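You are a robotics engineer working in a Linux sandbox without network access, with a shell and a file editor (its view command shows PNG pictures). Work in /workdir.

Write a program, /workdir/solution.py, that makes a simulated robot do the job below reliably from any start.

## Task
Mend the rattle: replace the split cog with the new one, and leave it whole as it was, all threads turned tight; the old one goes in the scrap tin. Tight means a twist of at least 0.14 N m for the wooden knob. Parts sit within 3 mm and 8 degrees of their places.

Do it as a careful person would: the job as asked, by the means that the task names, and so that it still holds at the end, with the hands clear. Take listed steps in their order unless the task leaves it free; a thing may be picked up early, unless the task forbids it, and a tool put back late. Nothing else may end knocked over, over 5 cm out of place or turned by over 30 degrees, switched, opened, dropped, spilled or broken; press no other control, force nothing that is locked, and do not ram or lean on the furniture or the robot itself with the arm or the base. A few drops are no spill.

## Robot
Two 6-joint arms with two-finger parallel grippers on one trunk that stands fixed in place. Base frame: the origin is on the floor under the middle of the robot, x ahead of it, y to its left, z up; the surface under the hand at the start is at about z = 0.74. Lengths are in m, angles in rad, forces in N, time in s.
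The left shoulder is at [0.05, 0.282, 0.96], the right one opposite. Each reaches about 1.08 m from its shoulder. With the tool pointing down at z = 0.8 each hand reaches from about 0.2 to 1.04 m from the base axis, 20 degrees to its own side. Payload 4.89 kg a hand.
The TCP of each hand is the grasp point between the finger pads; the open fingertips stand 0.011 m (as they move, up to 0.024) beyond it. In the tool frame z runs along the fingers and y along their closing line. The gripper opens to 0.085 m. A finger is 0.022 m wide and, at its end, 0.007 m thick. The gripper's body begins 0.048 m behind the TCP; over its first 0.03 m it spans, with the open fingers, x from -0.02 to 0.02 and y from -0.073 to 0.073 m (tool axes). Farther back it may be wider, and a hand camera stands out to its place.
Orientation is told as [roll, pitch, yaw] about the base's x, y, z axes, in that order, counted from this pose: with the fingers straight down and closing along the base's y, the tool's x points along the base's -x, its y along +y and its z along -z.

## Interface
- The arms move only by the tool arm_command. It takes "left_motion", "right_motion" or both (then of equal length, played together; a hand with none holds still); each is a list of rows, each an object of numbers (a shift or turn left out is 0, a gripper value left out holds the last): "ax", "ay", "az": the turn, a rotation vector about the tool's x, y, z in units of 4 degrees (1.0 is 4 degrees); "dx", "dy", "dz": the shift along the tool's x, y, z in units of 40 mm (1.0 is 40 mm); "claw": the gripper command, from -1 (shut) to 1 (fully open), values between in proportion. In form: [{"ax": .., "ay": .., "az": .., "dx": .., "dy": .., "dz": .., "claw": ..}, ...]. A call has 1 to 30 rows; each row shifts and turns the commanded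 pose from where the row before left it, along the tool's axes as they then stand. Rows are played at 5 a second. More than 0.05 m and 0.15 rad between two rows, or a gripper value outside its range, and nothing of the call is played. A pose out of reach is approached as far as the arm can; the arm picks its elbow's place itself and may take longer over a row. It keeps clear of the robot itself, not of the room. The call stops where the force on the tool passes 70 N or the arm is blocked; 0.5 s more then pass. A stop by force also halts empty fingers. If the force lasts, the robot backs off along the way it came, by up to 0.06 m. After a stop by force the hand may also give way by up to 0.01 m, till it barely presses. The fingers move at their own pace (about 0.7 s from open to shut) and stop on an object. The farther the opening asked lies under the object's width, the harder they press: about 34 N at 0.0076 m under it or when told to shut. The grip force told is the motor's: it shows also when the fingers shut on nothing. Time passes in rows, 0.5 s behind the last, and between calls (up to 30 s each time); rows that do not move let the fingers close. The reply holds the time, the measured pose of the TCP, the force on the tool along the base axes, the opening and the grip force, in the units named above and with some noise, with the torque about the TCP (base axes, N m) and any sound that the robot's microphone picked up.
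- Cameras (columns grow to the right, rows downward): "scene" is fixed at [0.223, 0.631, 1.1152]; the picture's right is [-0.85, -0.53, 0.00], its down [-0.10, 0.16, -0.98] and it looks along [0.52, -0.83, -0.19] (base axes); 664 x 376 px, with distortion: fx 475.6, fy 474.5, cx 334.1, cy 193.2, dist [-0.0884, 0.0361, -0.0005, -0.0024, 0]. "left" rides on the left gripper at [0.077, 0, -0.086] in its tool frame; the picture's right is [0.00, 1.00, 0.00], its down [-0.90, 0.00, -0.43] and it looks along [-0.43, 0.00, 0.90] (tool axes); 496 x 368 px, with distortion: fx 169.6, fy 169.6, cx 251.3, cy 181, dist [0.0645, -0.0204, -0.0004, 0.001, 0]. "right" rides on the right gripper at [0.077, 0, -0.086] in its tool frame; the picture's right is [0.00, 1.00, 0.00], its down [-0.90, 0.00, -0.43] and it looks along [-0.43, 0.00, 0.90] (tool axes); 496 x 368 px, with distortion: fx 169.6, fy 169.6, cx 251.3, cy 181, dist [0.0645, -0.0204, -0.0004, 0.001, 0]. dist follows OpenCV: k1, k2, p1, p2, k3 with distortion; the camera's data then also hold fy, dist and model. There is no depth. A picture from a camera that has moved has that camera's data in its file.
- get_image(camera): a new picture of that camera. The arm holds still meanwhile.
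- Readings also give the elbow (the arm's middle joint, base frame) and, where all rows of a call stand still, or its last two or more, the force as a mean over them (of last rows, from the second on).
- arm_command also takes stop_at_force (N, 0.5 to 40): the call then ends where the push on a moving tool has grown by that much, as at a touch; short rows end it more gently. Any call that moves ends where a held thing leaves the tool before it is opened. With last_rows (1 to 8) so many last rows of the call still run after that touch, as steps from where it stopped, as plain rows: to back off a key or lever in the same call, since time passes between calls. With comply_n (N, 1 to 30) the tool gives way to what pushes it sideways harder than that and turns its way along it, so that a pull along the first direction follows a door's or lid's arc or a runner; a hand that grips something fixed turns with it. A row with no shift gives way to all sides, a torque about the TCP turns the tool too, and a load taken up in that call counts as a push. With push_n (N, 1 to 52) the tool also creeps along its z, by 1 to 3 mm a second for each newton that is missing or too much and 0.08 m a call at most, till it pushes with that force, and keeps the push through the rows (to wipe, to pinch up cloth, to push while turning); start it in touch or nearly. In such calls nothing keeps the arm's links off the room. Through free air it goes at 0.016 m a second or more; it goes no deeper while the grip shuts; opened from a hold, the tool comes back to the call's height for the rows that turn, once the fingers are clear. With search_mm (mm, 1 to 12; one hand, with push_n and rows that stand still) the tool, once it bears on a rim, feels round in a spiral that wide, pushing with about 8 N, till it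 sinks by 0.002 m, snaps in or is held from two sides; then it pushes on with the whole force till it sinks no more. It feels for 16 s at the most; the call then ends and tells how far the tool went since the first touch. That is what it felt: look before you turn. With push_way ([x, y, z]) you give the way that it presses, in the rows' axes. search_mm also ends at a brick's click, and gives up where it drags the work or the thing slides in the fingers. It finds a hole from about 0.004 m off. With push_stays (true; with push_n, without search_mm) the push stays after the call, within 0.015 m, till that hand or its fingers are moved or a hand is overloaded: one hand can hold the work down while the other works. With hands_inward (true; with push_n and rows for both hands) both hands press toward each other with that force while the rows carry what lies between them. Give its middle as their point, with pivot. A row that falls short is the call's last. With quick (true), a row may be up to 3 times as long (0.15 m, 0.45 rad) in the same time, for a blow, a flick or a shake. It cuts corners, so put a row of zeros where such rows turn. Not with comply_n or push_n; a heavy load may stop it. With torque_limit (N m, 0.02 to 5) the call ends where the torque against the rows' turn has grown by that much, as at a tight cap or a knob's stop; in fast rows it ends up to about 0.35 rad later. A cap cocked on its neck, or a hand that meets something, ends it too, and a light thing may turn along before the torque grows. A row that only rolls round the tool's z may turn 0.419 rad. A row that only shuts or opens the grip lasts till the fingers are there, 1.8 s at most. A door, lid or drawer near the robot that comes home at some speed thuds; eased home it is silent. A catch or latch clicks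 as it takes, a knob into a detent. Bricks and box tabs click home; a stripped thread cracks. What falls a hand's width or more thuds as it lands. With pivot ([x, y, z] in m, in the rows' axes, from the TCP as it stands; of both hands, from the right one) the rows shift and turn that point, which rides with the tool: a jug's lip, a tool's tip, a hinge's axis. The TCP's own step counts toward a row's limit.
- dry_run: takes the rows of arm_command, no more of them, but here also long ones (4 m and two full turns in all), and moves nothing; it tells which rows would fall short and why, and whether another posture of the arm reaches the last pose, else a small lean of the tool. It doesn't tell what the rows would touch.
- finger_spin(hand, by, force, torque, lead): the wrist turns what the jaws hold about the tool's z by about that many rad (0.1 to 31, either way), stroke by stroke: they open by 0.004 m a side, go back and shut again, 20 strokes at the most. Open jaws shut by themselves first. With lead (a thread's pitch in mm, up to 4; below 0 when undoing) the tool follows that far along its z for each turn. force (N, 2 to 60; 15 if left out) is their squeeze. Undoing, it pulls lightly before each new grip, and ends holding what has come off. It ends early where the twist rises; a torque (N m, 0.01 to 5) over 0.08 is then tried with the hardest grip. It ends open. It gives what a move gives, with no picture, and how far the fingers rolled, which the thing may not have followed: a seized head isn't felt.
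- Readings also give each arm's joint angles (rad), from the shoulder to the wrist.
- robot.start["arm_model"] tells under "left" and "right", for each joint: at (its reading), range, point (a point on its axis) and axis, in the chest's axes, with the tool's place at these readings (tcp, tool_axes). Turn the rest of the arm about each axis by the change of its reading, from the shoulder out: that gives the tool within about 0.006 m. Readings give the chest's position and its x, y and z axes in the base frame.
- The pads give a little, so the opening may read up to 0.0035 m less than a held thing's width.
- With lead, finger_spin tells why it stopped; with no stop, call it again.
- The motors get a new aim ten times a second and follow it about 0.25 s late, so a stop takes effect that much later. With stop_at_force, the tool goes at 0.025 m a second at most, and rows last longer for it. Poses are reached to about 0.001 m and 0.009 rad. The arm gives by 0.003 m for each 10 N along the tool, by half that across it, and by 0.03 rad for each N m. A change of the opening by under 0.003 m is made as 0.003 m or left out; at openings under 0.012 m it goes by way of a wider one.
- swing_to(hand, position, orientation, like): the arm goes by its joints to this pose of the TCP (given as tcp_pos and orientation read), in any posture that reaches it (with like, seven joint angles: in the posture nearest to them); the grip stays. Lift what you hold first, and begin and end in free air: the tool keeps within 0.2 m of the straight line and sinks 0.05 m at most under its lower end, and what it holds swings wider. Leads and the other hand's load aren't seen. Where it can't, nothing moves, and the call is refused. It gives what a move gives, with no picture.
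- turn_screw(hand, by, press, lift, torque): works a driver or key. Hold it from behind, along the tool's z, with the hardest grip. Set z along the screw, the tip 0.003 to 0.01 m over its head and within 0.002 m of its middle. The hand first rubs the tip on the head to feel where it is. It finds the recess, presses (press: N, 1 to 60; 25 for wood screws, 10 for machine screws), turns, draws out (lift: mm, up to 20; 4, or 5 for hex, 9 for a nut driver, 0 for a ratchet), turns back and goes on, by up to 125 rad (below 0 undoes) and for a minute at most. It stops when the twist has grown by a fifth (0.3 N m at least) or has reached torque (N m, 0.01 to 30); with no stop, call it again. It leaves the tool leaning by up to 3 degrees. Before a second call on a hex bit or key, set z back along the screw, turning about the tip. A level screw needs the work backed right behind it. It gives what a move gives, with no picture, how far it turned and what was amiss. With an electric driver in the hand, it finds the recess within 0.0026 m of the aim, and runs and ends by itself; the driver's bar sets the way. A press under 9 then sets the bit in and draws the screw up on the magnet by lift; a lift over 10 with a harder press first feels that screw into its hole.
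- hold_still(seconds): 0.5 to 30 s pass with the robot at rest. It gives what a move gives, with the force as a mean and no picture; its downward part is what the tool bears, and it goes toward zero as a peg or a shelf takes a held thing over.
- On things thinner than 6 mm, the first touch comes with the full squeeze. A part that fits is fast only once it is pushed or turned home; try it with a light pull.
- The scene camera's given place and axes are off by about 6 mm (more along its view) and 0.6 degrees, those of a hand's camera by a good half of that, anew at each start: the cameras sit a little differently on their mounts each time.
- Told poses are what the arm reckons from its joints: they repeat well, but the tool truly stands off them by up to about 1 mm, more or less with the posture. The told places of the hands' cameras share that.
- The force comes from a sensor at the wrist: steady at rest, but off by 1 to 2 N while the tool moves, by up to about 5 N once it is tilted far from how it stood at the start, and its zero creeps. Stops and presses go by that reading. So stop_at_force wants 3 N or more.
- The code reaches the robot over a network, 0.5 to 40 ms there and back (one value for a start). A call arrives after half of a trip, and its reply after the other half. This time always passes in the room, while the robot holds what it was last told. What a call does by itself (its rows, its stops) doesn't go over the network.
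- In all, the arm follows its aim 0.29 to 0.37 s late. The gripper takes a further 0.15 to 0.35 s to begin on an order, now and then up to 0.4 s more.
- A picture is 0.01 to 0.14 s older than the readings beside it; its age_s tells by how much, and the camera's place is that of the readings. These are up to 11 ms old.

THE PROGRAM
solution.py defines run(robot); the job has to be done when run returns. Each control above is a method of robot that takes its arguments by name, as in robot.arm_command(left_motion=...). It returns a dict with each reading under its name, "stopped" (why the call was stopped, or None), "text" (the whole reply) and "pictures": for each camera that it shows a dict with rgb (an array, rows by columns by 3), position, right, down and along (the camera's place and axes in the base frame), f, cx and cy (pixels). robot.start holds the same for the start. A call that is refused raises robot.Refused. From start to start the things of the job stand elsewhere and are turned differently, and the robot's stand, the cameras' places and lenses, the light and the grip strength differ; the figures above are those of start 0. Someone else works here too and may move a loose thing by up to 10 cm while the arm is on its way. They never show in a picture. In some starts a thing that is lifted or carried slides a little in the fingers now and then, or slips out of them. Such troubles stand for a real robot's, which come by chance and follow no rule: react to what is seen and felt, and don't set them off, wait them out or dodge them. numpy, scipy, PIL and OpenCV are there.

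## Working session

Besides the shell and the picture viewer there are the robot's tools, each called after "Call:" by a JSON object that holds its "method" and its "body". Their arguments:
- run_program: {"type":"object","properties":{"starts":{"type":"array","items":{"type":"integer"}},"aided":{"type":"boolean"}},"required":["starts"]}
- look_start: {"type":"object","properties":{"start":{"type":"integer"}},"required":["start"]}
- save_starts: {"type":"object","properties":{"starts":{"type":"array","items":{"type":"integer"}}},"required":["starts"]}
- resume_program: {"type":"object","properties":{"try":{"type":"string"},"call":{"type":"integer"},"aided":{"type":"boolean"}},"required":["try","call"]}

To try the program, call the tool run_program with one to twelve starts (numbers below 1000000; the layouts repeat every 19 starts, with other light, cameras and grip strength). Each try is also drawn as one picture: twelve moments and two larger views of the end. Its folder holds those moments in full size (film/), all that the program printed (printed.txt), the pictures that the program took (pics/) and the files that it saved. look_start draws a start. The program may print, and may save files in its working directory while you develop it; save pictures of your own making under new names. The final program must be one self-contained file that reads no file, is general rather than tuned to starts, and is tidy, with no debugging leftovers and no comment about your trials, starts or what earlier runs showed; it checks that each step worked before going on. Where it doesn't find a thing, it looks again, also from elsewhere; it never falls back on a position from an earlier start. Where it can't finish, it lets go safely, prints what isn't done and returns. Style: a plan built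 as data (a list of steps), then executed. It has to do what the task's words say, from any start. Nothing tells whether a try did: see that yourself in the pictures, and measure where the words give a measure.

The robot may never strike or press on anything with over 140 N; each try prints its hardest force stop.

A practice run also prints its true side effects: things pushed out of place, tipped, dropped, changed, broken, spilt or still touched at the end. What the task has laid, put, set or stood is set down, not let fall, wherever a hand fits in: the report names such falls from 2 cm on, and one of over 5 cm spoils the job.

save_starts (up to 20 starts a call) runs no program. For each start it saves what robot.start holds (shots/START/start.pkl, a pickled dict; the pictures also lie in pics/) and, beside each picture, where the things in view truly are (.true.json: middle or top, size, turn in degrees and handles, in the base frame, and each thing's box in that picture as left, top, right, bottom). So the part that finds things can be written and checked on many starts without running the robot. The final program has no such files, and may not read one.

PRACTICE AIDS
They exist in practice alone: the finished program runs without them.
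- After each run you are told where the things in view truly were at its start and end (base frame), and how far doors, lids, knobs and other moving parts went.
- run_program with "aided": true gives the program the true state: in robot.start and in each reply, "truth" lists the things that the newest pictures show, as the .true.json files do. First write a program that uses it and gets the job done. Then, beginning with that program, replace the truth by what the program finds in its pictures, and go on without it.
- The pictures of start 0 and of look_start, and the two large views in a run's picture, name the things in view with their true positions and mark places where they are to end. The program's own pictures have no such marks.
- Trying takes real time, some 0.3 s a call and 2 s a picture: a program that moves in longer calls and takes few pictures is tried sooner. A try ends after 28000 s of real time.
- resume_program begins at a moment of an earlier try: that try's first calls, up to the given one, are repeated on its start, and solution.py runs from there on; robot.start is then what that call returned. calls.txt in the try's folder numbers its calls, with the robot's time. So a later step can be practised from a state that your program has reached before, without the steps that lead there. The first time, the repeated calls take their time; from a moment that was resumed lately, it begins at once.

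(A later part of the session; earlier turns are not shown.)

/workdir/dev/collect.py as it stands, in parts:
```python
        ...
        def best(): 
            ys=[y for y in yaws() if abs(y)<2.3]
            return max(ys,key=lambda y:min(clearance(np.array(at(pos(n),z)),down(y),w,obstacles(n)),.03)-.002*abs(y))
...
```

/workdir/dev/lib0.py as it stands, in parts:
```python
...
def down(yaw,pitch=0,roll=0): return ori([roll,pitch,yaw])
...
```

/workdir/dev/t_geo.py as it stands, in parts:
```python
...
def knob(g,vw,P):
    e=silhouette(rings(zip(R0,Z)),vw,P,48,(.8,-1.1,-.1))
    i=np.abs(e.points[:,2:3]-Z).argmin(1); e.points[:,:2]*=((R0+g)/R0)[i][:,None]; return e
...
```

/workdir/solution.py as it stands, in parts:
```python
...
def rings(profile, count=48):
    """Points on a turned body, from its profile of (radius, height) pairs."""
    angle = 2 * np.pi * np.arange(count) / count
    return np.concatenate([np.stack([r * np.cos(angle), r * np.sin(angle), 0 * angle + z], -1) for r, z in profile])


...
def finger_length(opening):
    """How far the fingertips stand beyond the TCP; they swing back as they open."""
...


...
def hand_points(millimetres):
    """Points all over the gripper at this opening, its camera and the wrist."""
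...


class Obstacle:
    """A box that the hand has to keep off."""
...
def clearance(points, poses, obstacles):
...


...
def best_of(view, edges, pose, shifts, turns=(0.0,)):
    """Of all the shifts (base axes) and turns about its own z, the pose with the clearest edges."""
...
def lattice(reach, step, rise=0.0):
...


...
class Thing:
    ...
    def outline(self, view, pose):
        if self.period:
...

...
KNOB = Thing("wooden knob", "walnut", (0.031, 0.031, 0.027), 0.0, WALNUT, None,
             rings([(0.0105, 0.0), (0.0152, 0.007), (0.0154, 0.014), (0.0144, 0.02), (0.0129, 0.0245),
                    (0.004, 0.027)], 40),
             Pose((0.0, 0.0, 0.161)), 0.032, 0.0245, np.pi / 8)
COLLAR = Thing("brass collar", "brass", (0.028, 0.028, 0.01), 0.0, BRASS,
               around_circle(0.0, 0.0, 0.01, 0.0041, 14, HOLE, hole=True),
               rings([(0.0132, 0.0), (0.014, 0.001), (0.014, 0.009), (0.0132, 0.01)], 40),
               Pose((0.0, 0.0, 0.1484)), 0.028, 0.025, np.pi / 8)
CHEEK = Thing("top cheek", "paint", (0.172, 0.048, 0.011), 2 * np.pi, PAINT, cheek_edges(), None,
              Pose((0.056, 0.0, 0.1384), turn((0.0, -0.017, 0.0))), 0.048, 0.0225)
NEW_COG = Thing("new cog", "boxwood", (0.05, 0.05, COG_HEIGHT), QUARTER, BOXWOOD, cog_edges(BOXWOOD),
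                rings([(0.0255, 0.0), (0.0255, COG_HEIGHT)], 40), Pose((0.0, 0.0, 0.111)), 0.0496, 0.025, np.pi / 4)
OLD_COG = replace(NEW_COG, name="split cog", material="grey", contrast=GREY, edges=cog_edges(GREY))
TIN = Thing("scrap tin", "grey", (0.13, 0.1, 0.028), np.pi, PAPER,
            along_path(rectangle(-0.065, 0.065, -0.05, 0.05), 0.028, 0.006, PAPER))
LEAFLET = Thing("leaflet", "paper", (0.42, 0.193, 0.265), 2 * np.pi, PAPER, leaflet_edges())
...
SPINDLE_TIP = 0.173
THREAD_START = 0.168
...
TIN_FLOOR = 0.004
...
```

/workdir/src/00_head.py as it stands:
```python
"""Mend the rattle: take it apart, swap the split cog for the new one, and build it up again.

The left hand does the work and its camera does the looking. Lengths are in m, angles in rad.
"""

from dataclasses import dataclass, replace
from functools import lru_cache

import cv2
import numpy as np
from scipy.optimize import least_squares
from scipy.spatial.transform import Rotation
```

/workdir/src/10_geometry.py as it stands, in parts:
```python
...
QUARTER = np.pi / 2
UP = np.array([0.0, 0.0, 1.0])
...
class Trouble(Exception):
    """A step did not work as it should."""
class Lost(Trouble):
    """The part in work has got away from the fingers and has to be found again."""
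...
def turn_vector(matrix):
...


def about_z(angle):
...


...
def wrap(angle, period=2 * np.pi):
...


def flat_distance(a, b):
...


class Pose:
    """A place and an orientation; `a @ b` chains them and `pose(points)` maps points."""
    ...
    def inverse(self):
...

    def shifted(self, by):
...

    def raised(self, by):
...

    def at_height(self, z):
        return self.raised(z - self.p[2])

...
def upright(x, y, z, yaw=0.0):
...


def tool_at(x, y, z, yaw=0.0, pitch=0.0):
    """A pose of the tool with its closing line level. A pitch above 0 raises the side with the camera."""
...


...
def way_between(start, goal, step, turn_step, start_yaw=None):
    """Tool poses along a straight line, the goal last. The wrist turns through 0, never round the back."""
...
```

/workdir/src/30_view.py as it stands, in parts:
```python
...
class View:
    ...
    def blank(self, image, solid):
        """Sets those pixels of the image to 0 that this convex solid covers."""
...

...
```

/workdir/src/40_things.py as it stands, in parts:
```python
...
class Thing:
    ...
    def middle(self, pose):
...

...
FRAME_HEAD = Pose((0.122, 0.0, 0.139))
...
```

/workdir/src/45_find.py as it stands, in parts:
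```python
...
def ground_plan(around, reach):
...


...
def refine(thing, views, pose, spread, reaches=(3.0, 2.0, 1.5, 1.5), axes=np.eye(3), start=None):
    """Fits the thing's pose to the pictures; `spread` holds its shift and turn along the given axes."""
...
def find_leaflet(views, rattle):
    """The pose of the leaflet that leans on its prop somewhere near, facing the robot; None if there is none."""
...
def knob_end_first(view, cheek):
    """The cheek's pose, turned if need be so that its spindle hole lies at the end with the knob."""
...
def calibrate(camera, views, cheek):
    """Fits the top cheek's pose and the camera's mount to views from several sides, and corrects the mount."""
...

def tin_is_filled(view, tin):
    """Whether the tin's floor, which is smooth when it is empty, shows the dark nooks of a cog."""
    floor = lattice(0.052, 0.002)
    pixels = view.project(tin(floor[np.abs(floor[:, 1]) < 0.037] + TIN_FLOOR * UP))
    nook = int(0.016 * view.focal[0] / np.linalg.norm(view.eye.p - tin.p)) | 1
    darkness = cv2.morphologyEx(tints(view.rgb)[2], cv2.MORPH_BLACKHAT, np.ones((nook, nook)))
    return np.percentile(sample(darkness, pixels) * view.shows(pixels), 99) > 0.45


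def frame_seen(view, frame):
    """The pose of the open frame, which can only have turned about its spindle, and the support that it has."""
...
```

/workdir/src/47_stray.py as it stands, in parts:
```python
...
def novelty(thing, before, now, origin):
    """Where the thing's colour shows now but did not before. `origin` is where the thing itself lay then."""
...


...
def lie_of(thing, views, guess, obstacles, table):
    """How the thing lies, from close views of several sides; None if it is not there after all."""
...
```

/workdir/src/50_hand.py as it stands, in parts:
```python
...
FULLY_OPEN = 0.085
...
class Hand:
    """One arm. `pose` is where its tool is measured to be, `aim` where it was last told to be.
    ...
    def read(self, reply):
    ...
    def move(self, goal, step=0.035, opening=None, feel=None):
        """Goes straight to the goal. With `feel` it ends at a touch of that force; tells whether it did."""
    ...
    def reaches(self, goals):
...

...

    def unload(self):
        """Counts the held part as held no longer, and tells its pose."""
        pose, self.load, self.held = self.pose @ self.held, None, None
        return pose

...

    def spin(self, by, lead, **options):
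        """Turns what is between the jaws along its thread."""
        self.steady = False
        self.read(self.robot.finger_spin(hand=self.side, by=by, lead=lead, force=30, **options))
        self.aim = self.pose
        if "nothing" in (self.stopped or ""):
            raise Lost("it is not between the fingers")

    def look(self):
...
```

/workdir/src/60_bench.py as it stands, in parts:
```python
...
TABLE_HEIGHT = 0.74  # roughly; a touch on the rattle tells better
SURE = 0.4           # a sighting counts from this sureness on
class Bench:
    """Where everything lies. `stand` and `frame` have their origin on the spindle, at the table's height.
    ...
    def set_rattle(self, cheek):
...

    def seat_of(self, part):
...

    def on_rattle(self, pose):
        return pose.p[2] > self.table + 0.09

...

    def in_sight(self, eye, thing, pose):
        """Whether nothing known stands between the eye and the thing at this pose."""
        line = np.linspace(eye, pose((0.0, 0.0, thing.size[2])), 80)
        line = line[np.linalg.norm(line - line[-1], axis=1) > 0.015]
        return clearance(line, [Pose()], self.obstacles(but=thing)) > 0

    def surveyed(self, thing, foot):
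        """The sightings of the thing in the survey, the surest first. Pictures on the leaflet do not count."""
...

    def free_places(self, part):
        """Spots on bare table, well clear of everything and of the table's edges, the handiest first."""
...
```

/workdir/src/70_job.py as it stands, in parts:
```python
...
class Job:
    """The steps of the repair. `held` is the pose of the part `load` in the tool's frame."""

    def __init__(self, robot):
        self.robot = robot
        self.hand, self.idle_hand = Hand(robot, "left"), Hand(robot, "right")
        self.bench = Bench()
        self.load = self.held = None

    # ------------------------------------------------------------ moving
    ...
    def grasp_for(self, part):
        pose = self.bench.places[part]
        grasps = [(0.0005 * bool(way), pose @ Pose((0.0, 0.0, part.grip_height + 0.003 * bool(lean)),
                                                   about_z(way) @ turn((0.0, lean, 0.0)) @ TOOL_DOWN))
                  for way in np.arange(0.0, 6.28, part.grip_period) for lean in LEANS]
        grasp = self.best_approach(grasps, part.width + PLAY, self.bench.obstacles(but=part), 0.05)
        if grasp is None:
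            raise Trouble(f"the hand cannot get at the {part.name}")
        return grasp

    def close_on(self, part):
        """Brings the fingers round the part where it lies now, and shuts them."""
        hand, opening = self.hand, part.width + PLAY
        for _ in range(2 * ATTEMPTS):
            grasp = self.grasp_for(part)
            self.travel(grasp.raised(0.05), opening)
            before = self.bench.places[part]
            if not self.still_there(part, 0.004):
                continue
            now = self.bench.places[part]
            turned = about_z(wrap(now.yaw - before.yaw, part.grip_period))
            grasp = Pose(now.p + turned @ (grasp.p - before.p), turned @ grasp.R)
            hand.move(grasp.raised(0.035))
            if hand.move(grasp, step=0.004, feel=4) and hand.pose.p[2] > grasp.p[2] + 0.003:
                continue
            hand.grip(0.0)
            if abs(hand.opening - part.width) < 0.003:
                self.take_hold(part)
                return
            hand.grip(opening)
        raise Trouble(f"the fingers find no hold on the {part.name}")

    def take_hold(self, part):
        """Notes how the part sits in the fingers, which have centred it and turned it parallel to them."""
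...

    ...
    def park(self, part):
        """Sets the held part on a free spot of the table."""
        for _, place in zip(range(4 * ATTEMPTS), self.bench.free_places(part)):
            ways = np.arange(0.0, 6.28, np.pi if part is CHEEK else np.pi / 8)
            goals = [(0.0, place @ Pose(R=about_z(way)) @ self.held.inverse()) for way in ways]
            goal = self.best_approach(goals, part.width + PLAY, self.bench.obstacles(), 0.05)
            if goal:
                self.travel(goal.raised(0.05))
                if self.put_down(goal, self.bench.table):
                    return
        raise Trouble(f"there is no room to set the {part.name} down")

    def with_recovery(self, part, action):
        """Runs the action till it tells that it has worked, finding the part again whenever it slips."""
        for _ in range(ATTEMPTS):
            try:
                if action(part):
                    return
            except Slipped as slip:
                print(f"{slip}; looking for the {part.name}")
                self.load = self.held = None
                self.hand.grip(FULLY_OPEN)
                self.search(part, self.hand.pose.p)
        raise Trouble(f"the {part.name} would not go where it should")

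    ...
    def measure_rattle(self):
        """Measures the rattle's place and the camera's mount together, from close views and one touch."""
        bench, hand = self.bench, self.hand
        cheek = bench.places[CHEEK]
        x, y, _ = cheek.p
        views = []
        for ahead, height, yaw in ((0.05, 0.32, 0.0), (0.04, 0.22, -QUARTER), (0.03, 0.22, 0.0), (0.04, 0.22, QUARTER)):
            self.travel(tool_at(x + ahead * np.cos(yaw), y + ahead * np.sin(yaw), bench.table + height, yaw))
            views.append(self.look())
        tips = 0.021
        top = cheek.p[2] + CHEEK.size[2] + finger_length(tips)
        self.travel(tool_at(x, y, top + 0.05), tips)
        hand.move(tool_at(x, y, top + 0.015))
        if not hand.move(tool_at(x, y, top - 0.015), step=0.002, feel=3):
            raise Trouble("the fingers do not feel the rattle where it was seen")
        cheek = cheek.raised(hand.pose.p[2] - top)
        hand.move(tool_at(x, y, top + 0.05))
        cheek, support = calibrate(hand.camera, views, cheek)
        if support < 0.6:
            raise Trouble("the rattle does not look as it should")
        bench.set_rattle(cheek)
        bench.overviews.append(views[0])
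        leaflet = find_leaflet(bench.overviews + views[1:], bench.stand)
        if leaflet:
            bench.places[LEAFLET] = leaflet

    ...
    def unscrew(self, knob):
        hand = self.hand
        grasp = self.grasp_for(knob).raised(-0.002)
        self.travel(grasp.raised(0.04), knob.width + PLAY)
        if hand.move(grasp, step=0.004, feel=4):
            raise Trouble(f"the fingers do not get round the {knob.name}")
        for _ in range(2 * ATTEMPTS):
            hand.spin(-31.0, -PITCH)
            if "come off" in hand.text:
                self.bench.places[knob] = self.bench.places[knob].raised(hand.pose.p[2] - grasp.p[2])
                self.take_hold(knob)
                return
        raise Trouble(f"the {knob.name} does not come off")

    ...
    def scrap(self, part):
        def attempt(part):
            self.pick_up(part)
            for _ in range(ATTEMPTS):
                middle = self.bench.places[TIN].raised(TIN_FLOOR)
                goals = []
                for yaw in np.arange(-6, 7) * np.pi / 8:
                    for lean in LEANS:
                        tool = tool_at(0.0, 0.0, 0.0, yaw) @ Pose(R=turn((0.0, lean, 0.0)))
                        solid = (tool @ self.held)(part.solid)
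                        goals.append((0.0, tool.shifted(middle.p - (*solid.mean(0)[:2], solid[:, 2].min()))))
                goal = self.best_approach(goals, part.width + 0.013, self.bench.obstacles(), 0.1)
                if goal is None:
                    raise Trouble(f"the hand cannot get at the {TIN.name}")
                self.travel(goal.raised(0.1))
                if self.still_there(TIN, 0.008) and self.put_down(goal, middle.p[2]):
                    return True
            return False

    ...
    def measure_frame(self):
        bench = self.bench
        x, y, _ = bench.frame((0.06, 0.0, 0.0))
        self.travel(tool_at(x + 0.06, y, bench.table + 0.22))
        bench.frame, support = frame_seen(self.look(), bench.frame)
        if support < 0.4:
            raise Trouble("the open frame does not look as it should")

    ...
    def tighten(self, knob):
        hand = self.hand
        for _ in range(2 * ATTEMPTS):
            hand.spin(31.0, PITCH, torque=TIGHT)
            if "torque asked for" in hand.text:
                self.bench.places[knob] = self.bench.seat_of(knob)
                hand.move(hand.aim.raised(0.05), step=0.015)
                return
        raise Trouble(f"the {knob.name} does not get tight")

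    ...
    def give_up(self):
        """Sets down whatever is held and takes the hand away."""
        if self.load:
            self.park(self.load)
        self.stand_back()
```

```bash
cd /workdir && rm src/70_job.py && cat > src/70_scout.py <<'E'
# ---------------------------------------------------------------- getting about and looking

ATTEMPTS = 6
WRIST_RANGE = 2.3  # the tool's yaw stays within this, either way
ROOMY = 0.015      # more room than this round the hand is no better
LOOKOUTS = [(0.62, 0.0), (0.6, -0.22), (0.48, 0.1), (0.62, 0.42), (0.78, 0.15)]
FURTHER_LOOKOUTS = [(0.6, 0.2), (0.45, -0.15), (0.76, -0.1), (0.45, 0.35), (0.76, 0.38)]


class Scout:
    """Takes the working hand about the bench, and finds things with its camera."""

    def __init__(self, robot):
        self.robot, self.hand, self.bench = robot, Hand(robot, "left"), Bench()
        self.further_lookouts = list(FURTHER_LOOKOUTS)

    def route(self, goal, opening=None):
        """Up, across and down to the goal, no higher than it takes to clear everything."""
        start, table = self.hand.aim, self.bench.table
        points = self.hand.points(max(self.hand.opening, opening or 0.0))
        obstacles = self.bench.obstacles() + [Obstacle(Pose(), -2.0, 2.0, -2.0, 2.0, 0.0, table + 0.028)]
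        z = max(start.p[2], goal.p[2])
        while True:
            up, over = start.at_height(z), goal.at_height(z)
            if z > table + 0.33 or clearance(points, [up, *way_between(up, over, 0.02, 0.2)], obstacles) > 0.012:
                return [up, over, goal]
            z += 0.015

    def travel(self, goal, opening=None):
        up, over, _ = self.route(goal, opening)
        if up.p[2] > self.hand.aim.p[2] + 0.002:
            self.hand.move(up)
        self.hand.move(over, opening=opening)
        if over.p[2] > goal.p[2] + 0.002:
            self.hand.move(goal)

    def best_way(self, ways, points, obstacles, margin=0.0):
        """Of the (cost, hover, goal) entries, the best (hover, goal) that is clear and in reach, if any is."""
        queue = [(cost + 0.001 * abs(goal.yaw), index, False)
                 for index, (cost, _, goal) in enumerate(ways) if abs(goal.yaw) < WRIST_RANGE]
        heapq.heapify(queue)
        while queue:
            cost, index, clear = heapq.heappop(queue)
            _, hover, goal = ways[index]
            if not clear:
                path = way_between(hover, goal, 0.02, 1.0) + [hover.raised(z) for z in np.arange(0.0, 0.16, 0.025)]
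                room = clearance(points, path, obstacles)
                if room > margin:
                    heapq.heappush(queue, (cost + max(ROOMY - room, 0.0), index, True))
            elif self.hand.reaches([*self.route(hover), goal]):
                return hover, goal
        return None

    def feel_top(self, x, y, expected, opening):
        """How far the top of what stands here lies above the expected height; None if no top is felt."""
        level = tool_at(x, y, expected + finger_length(opening))
        self.travel(level.raised(0.04), opening)
        self.hand.move(level.raised(0.015))
        touched = self.hand.move(level.raised(-0.015), step=0.002, feel=3)
        above = self.hand.pose.p[2] - level.p[2]
        self.hand.move(level.raised(0.04))
        return above if touched else None

    def look(self):
        view, hand = self.hand.look(), self.hand
        if hand.load:
            view.blank(view.clear, (view.tool @ hand.held)(hand.load.solid))
        return view

    def look_from(self, pose):
        self.travel(pose, None if self.hand.load else FULLY_OPEN)
        return self.look()

    def survey_from(self, x, y):
        """Adds a view from high above this spot to the survey, leaning outward if the arm is too short."""
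        outward = np.clip(np.arctan2(y - 0.42, x), -1.0, 1.0)
        for yaw, pitch in ((0.0, 0.0), (outward, -0.25), (outward, -0.5)):
            pose = tool_at(x, y, self.bench.table + 0.38, yaw, pitch)
            if self.hand.reaches(self.route(pose)):
                self.bench.survey.append(self.look_from(pose))
                return

    def spot(self, thing, foot):
        """The thing's pose in the survey and the view that shows it best. The survey is widened if need be."""
        while True:
            found = self.bench.surveyed(thing, foot)
            if found and found[0][0] > SURE:
                return found[0][1:]
            if not self.further_lookouts:
                raise Trouble(f"the {thing.name} is nowhere to be seen")
            self.survey_from(*self.further_lookouts.pop(0))

    def examine(self, thing, guess):
        """How the thing lies, from close views of three sides; None if it is not near the guess."""
        bench, hand, views = self.bench, self.hand, []
        obstacles, points = bench.obstacles(but=thing), hand.points(FULLY_OPEN)
        for side in (-2.0, 0.0, 2.0):
            ways = []
            for aside, pitch, further in product((0.0, -0.4, 0.4, -0.8, 0.8), (-0.25, 0.0, 0.3), (0, 0.04, 0.1, 0.17)):
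                pose = tool_at(*thing.middle(guess), side + aside, pitch).backed(0.04 + 0.4 * thing.size[0] + further)
                if bench.in_sight((pose @ hand.camera.mount).p, thing, guess):
                    ways.append((0.01 * abs(aside) + 0.02 * pitch + 0.15 * further, pose, pose))
            way = self.best_way(ways, points, obstacles, margin=0.01)
            if way:
                views.append(self.look_from(way[0]))
        pose = lie_of(thing, views, guess, obstacles, bench.table) if len(views) > 1 else None
        return pose if pose and bench.has_room(thing, pose) else None

    def locate(self, thing):
        """Finds a thing that has fallen or been moved, by what has changed since the survey."""
        bench, plan = self.bench, ground_plan(self.hand.pose.p, 0.4)
        heights = bench.table + np.arange(0.01, 0.2, 0.015)
        for _ in range(2):
            views = [self.look_from(before.tool) for before in bench.survey]
            news = [novelty(thing, before, now, bench.origins[thing]) for before, now in zip(bench.survey, views)]
            for _, guess in likeliest(thing, views, news, plan, heights, bench.obstacles(), 3):
                pose = self.examine(thing, guess)
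                if pose:
                    return pose
        raise Trouble(f"the {thing.name} is nowhere to be seen")

    def place_of(self, thing):
        if thing not in self.bench.places:
            self.bench.places[thing] = self.locate(thing)
        return self.bench.places[thing]

    def still_there(self, thing, tolerance):
        """Looks whether a thing on the table lies where it is thought to, and corrects or forgets its place."""
        thought = self.bench.places.pop(thing)
        found = [pose for sureness, pose in sightings(thing, self.look(), thought.p, 0.01, thought.p[2], 1)
                 if sureness > SURE]
        if not found:
            return False
        seen = self.bench.places[thing] = found[0] if thing.period else Pose(found[0].p, thought.R)
        return (flat_distance(seen.p, thought.p) < tolerance
                and abs(wrap(seen.yaw - thought.yaw, thing.grip_period)) < 0.12)


E
cat > src/75_handler.py <<'E'
# ---------------------------------------------------------------- taking parts up and setting them down

PLAY = 0.017     # by so much the jaws are opened wider than a part to take it
RELEASE = 0.013  # and by so much to let it go
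PITCHES = 0.21 * np.arange(-3, 6)
YAWS = np.pi / 8 * np.arange(-5, 6)


def righting_pitch(held):
    """The tool's pitch at which a part that is held so stands upright, and the nearest that the hand can take."""
    pitch = PITCHES.mean() + wrap(np.arctan2(held.R[0, 2], -held.R[2, 2]) - PITCHES.mean())
    return pitch, np.clip(pitch, PITCHES[0], PITCHES[-1])


class Handler(Scout):
    """Moves parts, and takes up again those that get away."""

    def with_recovery(self, part, attempt):
        """Repeats the attempt till it tells that it has worked. A part that gets away has to be found again."""
        for _ in range(ATTEMPTS):
            try:
                if attempt():
                    return
            except Lost as loss:
                print(f"Lost the {part.name} ({loss}); looking for it.")
                self.bench.places.pop(part, None)
                self.hand.grip(part.width + RELEASE)
        raise Trouble(f"the {part.name} would not go where it should")

    def over_table(self, tool, opening):
        """How far the lowest point of the hand stays above the table."""
        return tool(hand_points(round(1000 * opening)))[:, 2].min() - self.bench.table

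    def grasp_for(self, part):
        """From where to come at the part and where to grip it, so that it can be stood upright afterwards."""
        pose, ways = self.place_of(part), []
        period = part.grip_period if abs(pose.R[2, 2]) > 0.98 else np.pi
        for way, pitch, higher in product(np.arange(0.0, 6.28, period), PITCHES, (0.0, 0.003, 0.006)):
            grasp = tool_at(*part.middle(pose), pose.yaw + way, pitch).backed(part.depth).raised(higher)
            if self.over_table(grasp, part.width) > 0.0003:
                wanted, possible = righting_pitch(grasp.inverse() @ pose)
                ways.append((0.06 * abs(pitch) + 0.2 * abs(wanted - possible) + 2 * higher, grasp.backed(0.05), grasp))
        way = self.best_way(ways, self.hand.points(part.width + PLAY), self.bench.obstacles(but=part))
        if way is None:
            raise Trouble(f"the hand cannot get at the {part.name}")
        return way

    def close_on(self, part):
        """Brings the fingers round the part where it lies now, and shuts them."""
        hand, bench = self.hand, self.bench
        for _ in range(2 * ATTEMPTS):
            hover, grasp = self.grasp_for(part)
            self.travel(hover, part.width + PLAY)
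            before = bench.places[part]
            if before.level and bench.on_table(before) and not self.still_there(part, 0.004):
                continue
            now = bench.places.pop(part)
            turned = about_z(wrap(now.yaw - before.yaw, part.grip_period))
            grasp = Pose(now.p + turned @ (grasp.p - before.p), turned @ grasp.R)
            hand.move(grasp.backed(0.035))
            hand.move(grasp, step=0.004, feel=4)
            if np.linalg.norm(hand.pose.p - grasp.p) < 0.004:
                hand.grip(0.0)
                if abs(hand.opening - part.width) < 0.004:
                    hand.take_hold(part, now)
                    return
                hand.grip(part.width + PLAY)
            hand.move(hover, step=0.015)
        raise Trouble(f"the fingers find no hold on the {part.name}")

    def lift(self):
        """Draws the held part out: off the rattle straight up, from elsewhere the way that the hand came."""
        hand, bench = self.hand, self.bench
        pose = hand.aim @ hand.held
        rise = bench.table + SPINDLE_TIP + 0.012 - pose(hand.load.solid)[:, 2].min()
        goal = hand.aim.raised(max(rise, 0.015)) if bench.on_rattle(pose) else hand.aim.backed(0.03)
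        if hand.move(goal, step=0.005, feel=20):
            hand.unload()
            raise Lost("it does not come free")

    def pick_up(self, part):
        """Takes the part up level, and the knob along its axis. What cannot be taken so is laid out anew first."""
        hand = self.hand
        for _ in range(ATTEMPTS):
            if hand.load:
                return
            self.close_on(part)
            level = (hand.pose @ hand.held).level
            self.lift()
            if not level or part is KNOB and abs(righting_pitch(hand.held)[0]) > 0.05:
                self.lay_out()
        raise Trouble(f"the {part.name} cannot be stood upright")

    def check_load(self):
        """Measures how the held part may have slid in the fingers."""
        part, view = self.hand.load, self.hand.look()
        pose, axes = view.tool @ self.hand.held, view.tool.R
        slides = lattice(0.008, 0.001)[:, [0, 2, 1]]
        slides = slides[np.linalg.norm(slides, axis=1) < 0.0085]
        start = axes.T @ (best_of(view, part.outline(view, pose), pose, slides @ axes.T)[0].p - pose.p)
        seen, support = refine(part, [view], pose, (0.0004, 0.0004, 0.001, 0.0, 0.01, 0.01), axes=axes,
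                               start=[*start, 0.0, 0.0, 0.0])
        if support > 0.3:
            self.hand.held = view.tool.inverse() @ seen

    def way_down(self, spot, pitches, rise):
        """From where to come down, and where to end, so that the held part rests on the spot; None if no way is."""
        part, held, ways = self.hand.load, self.hand.held, []
        for yaw, pitch in product(YAWS, pitches):
            tool = tool_at(0.0, 0.0, 0.0, yaw, pitch)
            goal = tool.shifted(spot - (*part.middle(tool @ held)[:2], (tool @ held)(part.solid)[:, 2].min()))
            goal = goal.raised(max(-self.over_table(goal, part.width), 0.0))
            ways.append((0.06 * abs(pitch - righting_pitch(held)[1]), goal.raised(rise), goal))
        return self.best_way(ways, self.hand.points(part.width + RELEASE), self.bench.obstacles())

    def put_down(self, goal, slack):
        """Lowers the held part till it rests, and lets go if that is within `slack` of the goal. Tells if it did."""
        hand = self.hand
        hand.move(goal.raised(0.03))
        if not hand.move(goal.raised(-0.012), step=0.0025, feel=3) or hand.pose.p[2] > goal.p[2] + slack:
            hand.move(goal.raised(0.04), step=0.01)
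            return False
        self.let_go()
        return True

    def let_go(self):
        hand, part = self.hand, self.hand.load
        self.bench.places[part] = hand.unload()
        hand.grip(part.width + RELEASE)
        hand.move(hand.aim.raised(0.05), step=0.015)

    def park(self, slack=0.008):
        """Sets the held part on a free spot of the table, as nearly upright as the hand can turn it."""
        bench, part = self.bench, self.hand.load
        tried = []
        for spot in islice(bench.free_places(part), 80):
            if all(flat_distance(spot, other) > 0.05 for other in tried):
                way = self.way_down(spot, [righting_pitch(self.hand.held)[1]], 0.05)
                if way:
                    tried.append(spot)
                    self.travel(way[0])
                    if self.put_down(way[1], slack):
                        pose = bench.places[part]
                        bench.places[part] = upright(*part.middle(pose)[:2], bench.table, pose.yaw)
                        return
        raise Trouble(f"there is no room to set the {part.name} down")

    def lay_out(self):
        """Parks a part of which it is not sure how it is held, and looks how it has come to lie."""
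        part = self.hand.load
        self.park(slack=0.02)
        pose = self.examine(part, self.bench.places.pop(part))
        if pose:
            self.bench.places[part] = pose


E
cat > src/80_job.py <<'E'
# ---------------------------------------------------------------- the job

LEAD = 1.25  # of the knob's thread, in mm
TIGHT = 0.2  # N m
SEAT_SEARCH = [(0.0, 0.0, 0.0)] * 2 + list(rings([(0.0015, 0.0)], 4))


class Job(Handler):
    """The steps of the repair."""

    def make_room(self):
        Hand(self.robot, "right").move(tool_at(0.35, -0.5, TABLE_HEIGHT + 0.36))

    def find_rattle(self):
        for x, y in LOOKOUTS:
            self.survey_from(x, y)
        cheek, view = self.spot(CHEEK, self.bench.table + CHEEK.seat.p[2])
        self.bench.set_rattle(knob_end_first(view, cheek) @ Pose(R=CHEEK.seat.R))

    def measure_rattle(self):
        """Measures the rattle's place and the camera's mount together, from close views and one touch."""
        bench = self.bench
        cheek = bench.places[CHEEK]
        x, y, z = cheek.p
        views = [self.look_from(tool_at(x + ahead * np.cos(yaw), y + ahead * np.sin(yaw), bench.table + height, yaw))
                 for ahead, height, yaw in ((0.05, 0.32, 0), (0.04, 0.22, -QUARTER), (0.03, 0.22, 0),
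                                            (0.04, 0.22, QUARTER))]
        above = self.feel_top(x, y, z + CHEEK.size[2], 0.021)
        if above is None:
            raise Trouble("the fingers do not feel the rattle where it was seen")
        cheek, support = calibrate(self.hand.camera, views, cheek.raised(above))
        if support < 0.6:
            raise Trouble("the rattle does not look as it should")
        bench.set_rattle(cheek)
        bench.survey += views
        leaflet = find_leaflet(bench.survey, bench.stand)
        if leaflet:
            bench.note(LEAFLET, leaflet)

    def find(self, thing):
        self.bench.note(thing, self.spot(thing, self.bench.table)[0])

    def unscrew(self, knob):
        """Ends with the knob off its thread: in the fingers, unless it got away from them."""
        hand, bench = self.hand, self.bench

        def attempt():
            place = self.place_of(knob)
            if not (bench.on_rattle(place) and place.level and flat_distance(place.p, bench.stand.p) < 0.006):
                return True
            grasp = tool_at(*bench.stand.p[:2], knob.middle(place)[2] + knob.depth - 0.002)
            self.travel(grasp.raised(0.04), knob.width + PLAY)
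            hand.move(grasp, step=0.004, feel=4)
            if hand.pose.p[2] > grasp.p[2] + 0.004:
                raise Lost("the fingers do not get round it")
            if not hand.spin_till("come off", -LEAD):
                raise Trouble(f"the {knob.name} does not come off")
            hand.take_hold(knob, bench.places.pop(knob).raised(hand.pose.p[2] - grasp.p[2]))
            self.lift()
            return True

        self.with_recovery(knob, attempt)

    def set_aside(self, part):
        def attempt():
            self.pick_up(part)
            self.park()
            return True

        self.with_recovery(part, attempt)

    def scrap(self, part):
        def attempt():
            if part not in self.bench.places and not self.hand.load and self.tin_is_filled():
                return True
            self.pick_up(part)
            way = self.way_down(self.place_of(TIN).p + TIN_FLOOR * UP, PITCHES[np.abs(PITCHES) < 0.7], 0.1)
            if way is None:
                raise Trouble(f"the hand cannot get at the {TIN.name}")
            self.travel(way[0])
            return self.still_there(TIN, 0.008) and self.put_down(way[1], 0.016)

        self.with_recovery(part, attempt)

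    def tin_is_filled(self):
        for _ in range(ATTEMPTS):
            poses = [tool_at(*self.place_of(TIN).p, yaw, pitch).backed(0.13) for yaw in YAWS for pitch in PITCHES[:5]]
            way = self.best_way([(0.06 * pose.R[2, 2] + 0.06, pose, pose) for pose in poses],
                                self.hand.points(FULLY_OPEN), self.bench.obstacles())
            if way:
                self.travel(way[0], FULLY_OPEN)
                if self.still_there(TIN, 0.008):
                    return shows_a_cog(self.look(), self.bench.places[TIN])
        raise Trouble(f"the camera cannot look into the {TIN.name}")

    def measure_frame(self):
        bench = self.bench
        for height in (0.22, 0.25, 0.28):
            x, y, _ = bench.frame((0.06, 0.0, 0.0))
            frame, support = frame_seen(self.look_from(tool_at(x + 0.06, y, bench.table + height)), bench.stand)
            if support > 0.4:
                bench.frame = frame
                return
        raise Trouble("the open frame does not look as it should")

    def straighten_frame(self):
        """Turns the frame back by its head if it has swung, so that its tongue will stand between two teeth."""
        hand, bench = self.hand, self.bench
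        for _ in range(ATTEMPTS):
            self.measure_frame()
            swung = wrap(bench.frame.yaw - bench.stand.yaw)
            if abs(swung) < 0.05:
                return
            grip = FRAME_HEAD @ tool_at(0.0, 0.0, 0.005, np.pi * (abs(bench.stand.yaw) > 2.0))
            self.travel((bench.frame @ grip).raised(0.04), CHEEK.width + PLAY)
            if not hand.move(bench.frame @ grip, step=0.004, feel=4):
                hand.grip(0.0)
                for angle in np.linspace(swung, 0.0, 2 + int(abs(swung) / 0.1))[1:]:
                    if hand.move(bench.stand @ Pose(R=about_z(angle)) @ grip, step=0.004, feel=15):
                        break
                hand.grip(CHEEK.width + PLAY)
            hand.move(hand.aim.raised(0.04), step=0.015)
        raise Trouble("the frame does not turn back")

    def take_back(self, part):
        """Takes the part off the rattle again if it lies or sits there wrongly."""
        if self.bench.on_rattle(self.place_of(part)):
            if part is KNOB:
                self.unscrew(part)
            self.pick_up(part)
            self.lay_out()

    def lower_onto_spindle(self, part, home):
        """Takes the part up and brings it down to its home. Tells whether it got there; if not, it is laid out."""
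        hand, bench = self.hand, self.bench
        self.pick_up(part)
        rise = bench.table + SPINDLE_TIP + 0.012 - home.p[2]
        goals = [upright(*home.p, home.yaw + way) @ hand.held.inverse()
                 for way in np.arange(0.0, 6.28, part.period or np.pi / 8)]
        way = self.best_way([(0.0, goal.raised(rise), goal) for goal in goals],
                            hand_points(round(1000 * (part.width + RELEASE))), bench.obstacles())
        if way:
            home = way[1] @ hand.held
            self.travel(way[0])
            for offset in SEAT_SEARCH:
                self.check_load()
                goal = (home @ hand.held.inverse()).shifted(offset)
                hand.move(goal.raised(rise))
                hand.move(goal.raised(-0.005), step=0.003, feel=5)
                if hand.pose.p[2] < goal.p[2] + 0.003:
                    return True
                self.lift()
        self.lay_out()
        return False

    def is_seated(self, part):
        place, seat = self.place_of(part), self.bench.seat_of(part)
        return place.level and np.linalg.norm(part.middle(place) - part.middle(seat)) < 0.003

    def fit(self, part, prepare=None):
        bench = self.bench

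        def attempt():
            if self.is_seated(part):
                return True
            self.take_back(part)
            if prepare:
                prepare(self)
            seat = bench.seat_of(part)
            if self.lower_onto_spindle(part, seat):
                self.let_go()
                del bench.places[part]
                for sureness, pose in sightings(part, self.look(), seat.p, 0.0, seat.p[2], 1):
                    if sureness > 0.33 and flat_distance(pose.p, seat.p) < 0.005:
                        bench.places[part] = seat
            return self.is_seated(part)

        self.with_recovery(part, attempt)
        bench.places[part] = bench.seat_of(part)

    def screw_on(self, knob):
        """Starts the knob on its thread, turns it tight, and feels whether it has gone all the way down."""
        hand, bench = self.hand, self.bench
        seat = bench.seat_of(knob)

        def attempt():
            self.take_back(knob)
            if not self.lower_onto_spindle(knob, seat.at_height(bench.table + THREAD_START)):
                return False
            bench.places[knob] = hand.unload()
            tight = hand.spin_till("torque asked for", LEAD, torque=TIGHT)
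            hand.move(hand.aim.raised(0.04), step=0.015)
            above = self.feel_top(*seat.p[:2], seat.p[2] + knob.size[2], 0.014)
            if above is None:
                raise Lost("it is not on the spindle")
            bench.places[knob] = seat.raised(above)
            return tight and above < 0.0025

        self.with_recovery(knob, attempt)

    def stand_back(self):
        self.travel(tool_at(0.5, 0.3, self.bench.table + 0.33), FULLY_OPEN)

    def give_up(self):
        """Sets down whatever is held and takes the hand away."""
        if self.hand.load:
            self.park(slack=0.03)
        else:
            self.hand.grip(self.hand.opening + RELEASE)
        self.stand_back()


E
cat > src/90_plan.py <<'E'
PLAN = [
    ("move the idle hand out of the way", Job.make_room),
    ("find the rattle", Job.find_rattle),
    ("measure the rattle", Job.measure_rattle),
    ("find the scrap tin", Job.find, TIN),
    ("find the new cog", Job.find, NEW_COG),
    ("unscrew the knob", Job.unscrew, KNOB),
    ("set the knob aside", Job.set_aside, KNOB),
    ("set the collar aside", Job.set_aside, COLLAR),
    ("set the top cheek aside", Job.set_aside, CHEEK),
    ("put the split cog in the scrap tin", Job.scrap, OLD_COG),
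    ("fit the new cog", Job.fit, NEW_COG, Job.straighten_frame),
    ("fit the top cheek", Job.fit, CHEEK, Job.measure_frame),
    ("fit the collar", Job.fit, COLLAR),
    ("screw the knob on tight", Job.screw_on, KNOB),
    ("take the hand away", Job.stand_back),
]


def run(robot):
    job = Job(robot)
    for index, (title, step, *arguments) in enumerate(PLAN):
        try:
            step(job, *arguments)
        except (Trouble, robot.Refused) as trouble:
            print(f"Could not {title}: {trouble}.")
            print("Not done:", "; ".join(entry[0] for entry in PLAN[index:]))
            try:
                job.give_up()
            except (Trouble, robot.Refused) as further:
                print(f"Could not withdraw either: {further}.")
            return
    print("The rattle is mended.")
E
python - <<'E'
import re
def sub(f,a,b):
    s=open(f).read(); assert s.count(a)==1,(f,a,s.count(a)); open(f,'w').write(s.replace(a,b))
sub('src/00_head.py','from dataclasses import dataclass, replace\nfrom functools import lru_cache\n','import heapq\nfrom dataclasses import dataclass, replace\nfrom functools import lru_cache\nfrom itertools import islice, product\n')
sub('src/10_geometry.py','''    def at_height(self, z):''','''    def backed(self, by):
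        """Drawn back along its own z."""
        return self.shifted(-by * self.R[:, 2])

    def at_height(self, z):''')
sub('src/45_find.py','def tin_is_filled(view, tin):','def shows_a_cog(view, tin):')
sub('src/50_hand.py','''    def unload(self):''','''    def take_hold(self, part, pose):
        """Counts the part as held. The fingers have centred it, and turned it parallel to themselves."""
        closing = self.pose.R[:, 1]
        twist = wrap(self.pose.yaw - pose.yaw, part.grip_period) if part.period else 0.0
        pose = Pose(pose.p + closing * (closing @ (self.pose.p - pose.p)), about_z(twist) @ pose.R)
        self.load, self.held = part, self.pose.inverse() @ pose

    def unload(self):''')
sub('src/50_hand.py','''    def spin(self, by, lead, **options):
        """Turns what is between the jaws along its thread."""
        self.steady = False
        self.read(self.robot.finger_spin(hand=self.side, by=by, lead=lead, force=30, **options))
        self.aim = self.pose
        if "nothing" in (self.stopped or ""):
            raise Lost("it is not between the fingers")
''','''    def spin_till(self, end, lead, **options):
        """Turns what is between the jaws along its thread, either way. Tells whether that came to this end."""
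        self.steady = False
        for _ in range(8):
            self.read(self.robot.finger_spin(hand=self.side, by=31.0 * np.sign(lead), lead=lead, force=30, **options))
            self.aim = self.pose
            if end in self.text:
                return True
            if "nothing" in (self.stopped or ""):
                raise Lost("it is not between the fingers")
        return False
''')
sub('src/60_bench.py','''    def on_rattle(self, pose):''','''    def on_table(self, pose):
        return pose.p[2] < self.table + 0.005

    def on_rattle(self, pose):''')
sub('src/60_bench.py','''    def in_sight(self''','''    def has_room(self, thing, pose):
        """Whether the thing can lie so: its core is not inside anything thicker than the spindle."""
        x, y, z = thing.size
        core = np.linspace(((y - x) / 2, 0.0, z / 2), ((x - y) / 2, 0.0, z / 2), 20)
        return clearance(core, [pose], self.obstacles(but=thing)) > -0.0045

    def in_sight(self''')
E
cat > dev/p_log.py <<'E'


# ======== development only
import pickle, sys, traceback, time
LOG=[]; TR={}; STATE={'step':''}
NAME={KNOB:'wooden knob',COLLAR:'brass collar',CHEEK:'top cheek',NEW_COG:'cog',OLD_COG:'split cog',TIN:'scrap tin',LEAFLET:'leaflet'}
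OUT=[]
def say(*a): OUT.append(' '.join(str(x) for x in a))
def mm(v): return np.round(np.array(v)*1000,1).tolist()
def deg(a): return round(float(np.degrees(a)))
class Spy:
    def __init__(s,r): s.r=r; s.start=r.start; s.Refused=r.Refused; s.n=0; s.note(r.start)
    def note(s,rep):
        TR.update({t['name']:t for t in rep.get('truth',[]) if 'centre' in t})
        if 't' in rep: STATE['t']=rep['t']
    def __getattr__(s,name):
        f=getattr(s.r,name)
        def call(**k):
            rep=f(**k); s.note(rep); s.n+=1; STATE['n']=s.n
            if name=='get_image': STATE['pic']=rep['pictures'][k['camera']]; STATE['seen']=[t['name'] for t in rep.get('truth',[])]
            elif name=='dry_run': STATE['dry']=STATE.get('dry',0)+1
            else:
                ex=[l[:200] for l in rep['text'].split('\n') if not l.startswith(('left_','right_','chest','t:','left joints','right joints'))]
                ex=[('touch' if 'changed by as much' in l else l) for l in ex]
                if ex: say('    #%d'%s.n,name,{a:b for a,b in k.items() if 'motion' not in a and a in('stop_at_force','by')},'p',rep['left_tcp_pos'],'F',rep['left_contact_force'],'w',rep['left_opening'],ex)
            return rep
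        return call
_look=Hand.look
def look_logged(self):
    v=_look(self); j=STATE['job']
    LOG.append(dict(tag=STATE['step'],n=STATE['n'],side='left',pic=STATE['pic'],tool=(self.pose.p,self.pose.R),opening=self.opening,all=dict(TR),mount=(self.camera.mount.p,self.camera.mount.R),
        load=self.load and NAME[self.load],held=self.load and (self.held.p,self.held.R),places={NAME[t]:(p.p,p.R) for t,p in j.bench.places.items()},
        stand=j.bench.stand and (j.bench.stand.p,j.bench.stand.R),frame=j.bench.frame and (j.bench.frame.p,j.bench.frame.R),
        by='/'.join(sys._getframe(k).f_code.co_name for k in(5,4,3,2,1))))
    return v
Hand.look=look_logged
def err(thing,pose):
    t=TR.get(NAME[thing])
    return '' if t is None or pose is None else 'err %s tilt %d/%d'%(mm(thing.middle(pose)-t['centre']),deg(pose.tilt),t['tilt'])
def wrap_method(cls,name,after):
    f=getattr(cls,name)
    def g(self,*a,**k):
        j=STATE['job']; before=dict(held=j.hand.held,places=dict(j.bench.places),load=j.hand.load); r=f(self,*a,**k); after(j,r,before,*a); return r
    setattr(cls,name,g)
def a_still(j,r,b,thing,*a):
    p=j.bench.places.get(thing)
    say('   still',thing.name,r,p and ('shift',mm(p.p-b['places'][thing].p)),err(thing,p),'pic',len(LOG)-1)
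def a_load(j,r,b,*a):
    h=j.hand; say('   load',h.load.name,'slid',mm(h.held.p-b['held'].p),mm(turn_vector(h.held.R@b['held'].R.T)),err(h.load,h.pose@h.held),'pic',len(LOG)-1)
def a_spot(j,r,_,thing,*a): say('      surveyed',thing.name,[(round(s,2),np.round(p.p[:2],3).tolist()) for s,p,v in r[:1]],[round(s,2) for s,p,v in r[1:5]],'other',[round(s,2) for s,p,v in r if flat_distance(p.p,r[0][1].p)>0.03][:1])
def a_grasp(j,r,b,part): g=r[1]; say('      grasp yaw',deg(g.yaw),'pitch',deg(np.arcsin(g.R[2,0])),'at',np.round(g.p,3).tolist(),'#',STATE['n'])
def a_exam(j,r,b,thing,guess): say('   examine',thing.name,'guess',np.round(thing.middle(guess),3).tolist(),'->',r and np.round(thing.middle(r),3).tolist(),err(thing,r),'pic',len(LOG)-1,'#',STATE['n'])
def a_feel(j,r,b,*a): say('   feel_top',r and mm(r))
def a_frame(j,r,b): say('   frame',round(np.degrees(j.bench.frame.yaw-j.bench.stand.yaw),2),'true',TR.get('rattle frame',{}).get('yaw'))
def a_lay(j,r,b,*a): say('   laid out')
_likeliest=likeliest
def likeliest(thing,views,*a):
    r=_likeliest(thing,views,*a); say('      likeliest',len(views),[(round(s,2),np.round(thing.middle(p),3).tolist()) for s,p in r]); return r
_sightings=sightings
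def sightings(thing,view,around,reach,*a):
    r=_sightings(thing,view,around,reach,*a)
    if reach<0.1: say('      sight',thing.name,[(round(s,2),round(1000*flat_distance(p.p,around),1)) for s,p in r])
    return r
for c,n,f in((Scout,'still_there',a_still),(Handler,'check_load',a_load),(Bench,'surveyed',a_spot),(Handler,'grasp_for',a_grasp),(Scout,'examine',a_exam),(Scout,'feel_top',a_feel),(Job,'measure_frame',a_frame),(Handler,'lay_out',a_lay)): wrap_method(c,n,f)
PLAN=[tuple(Job.measure_frame if getattr(x,'__name__','')=='measure_frame' else x for x in e) for e in PLAN]
_init=Job.__init__
def init_logged(self,robot): _init(self,robot); STATE['job']=self
Job.__init__=init_logged
def logged_step(title,step):
    def f(job,*things):
        STATE['step']=title; say('== %s  #%d t=%s cpu %d'%(title,STATE.get('n',0),STATE.get('t'),time.process_time())); step(job,*things)
        if title.startswith('measure the r'): L=job.bench.places.get(LEAFLET); say('   stand',mm(job.bench.stand.p),round(np.degrees(job.bench.stand.yaw),2),'leaflet',L and (mm(L.p),deg(L.yaw)),TR.get('leaflet',{}).get('centre'),TR.get('leaflet',{}).get('yaw'))
    return f
PLAN=[(t,logged_step(t,s),*x) for t,s,*x in PLAN]
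_print=print
def print(*a): say('!!',*a); _print(*a)
_run=run
def run(robot):
    try: _run(Spy(robot))
    except Exception: say(traceback.format_exc()); _print('CRASH',traceback.format_exc()[-600:])
    say('end',STATE.get('n'),STATE.get('t'),'cpu',round(time.process_time()),'dry',STATE.get('dry'))
    pickle.dump(LOG,open('log.pkl','wb')); open('trace.txt','w').write('\n'.join(OUT)+'\n')
E
python dev/mk.py '' p_log.py && python -c "
import importlib.util as u
s=u.spec_from_file_location('s','solution.py');m=u.module_from_spec(s);import sys;sys.modules['s']=m;s.loader.exec_module(m)"; python -m pyflakes src/*.py 2>/dev/null | head -0; python dev/mk.py '' ; python -m pyflakes solution.py; awk 'length>120' solution.py; python dev/mk.py '' p_log.py
```

```text
python3.13: No module named pyflakes
```

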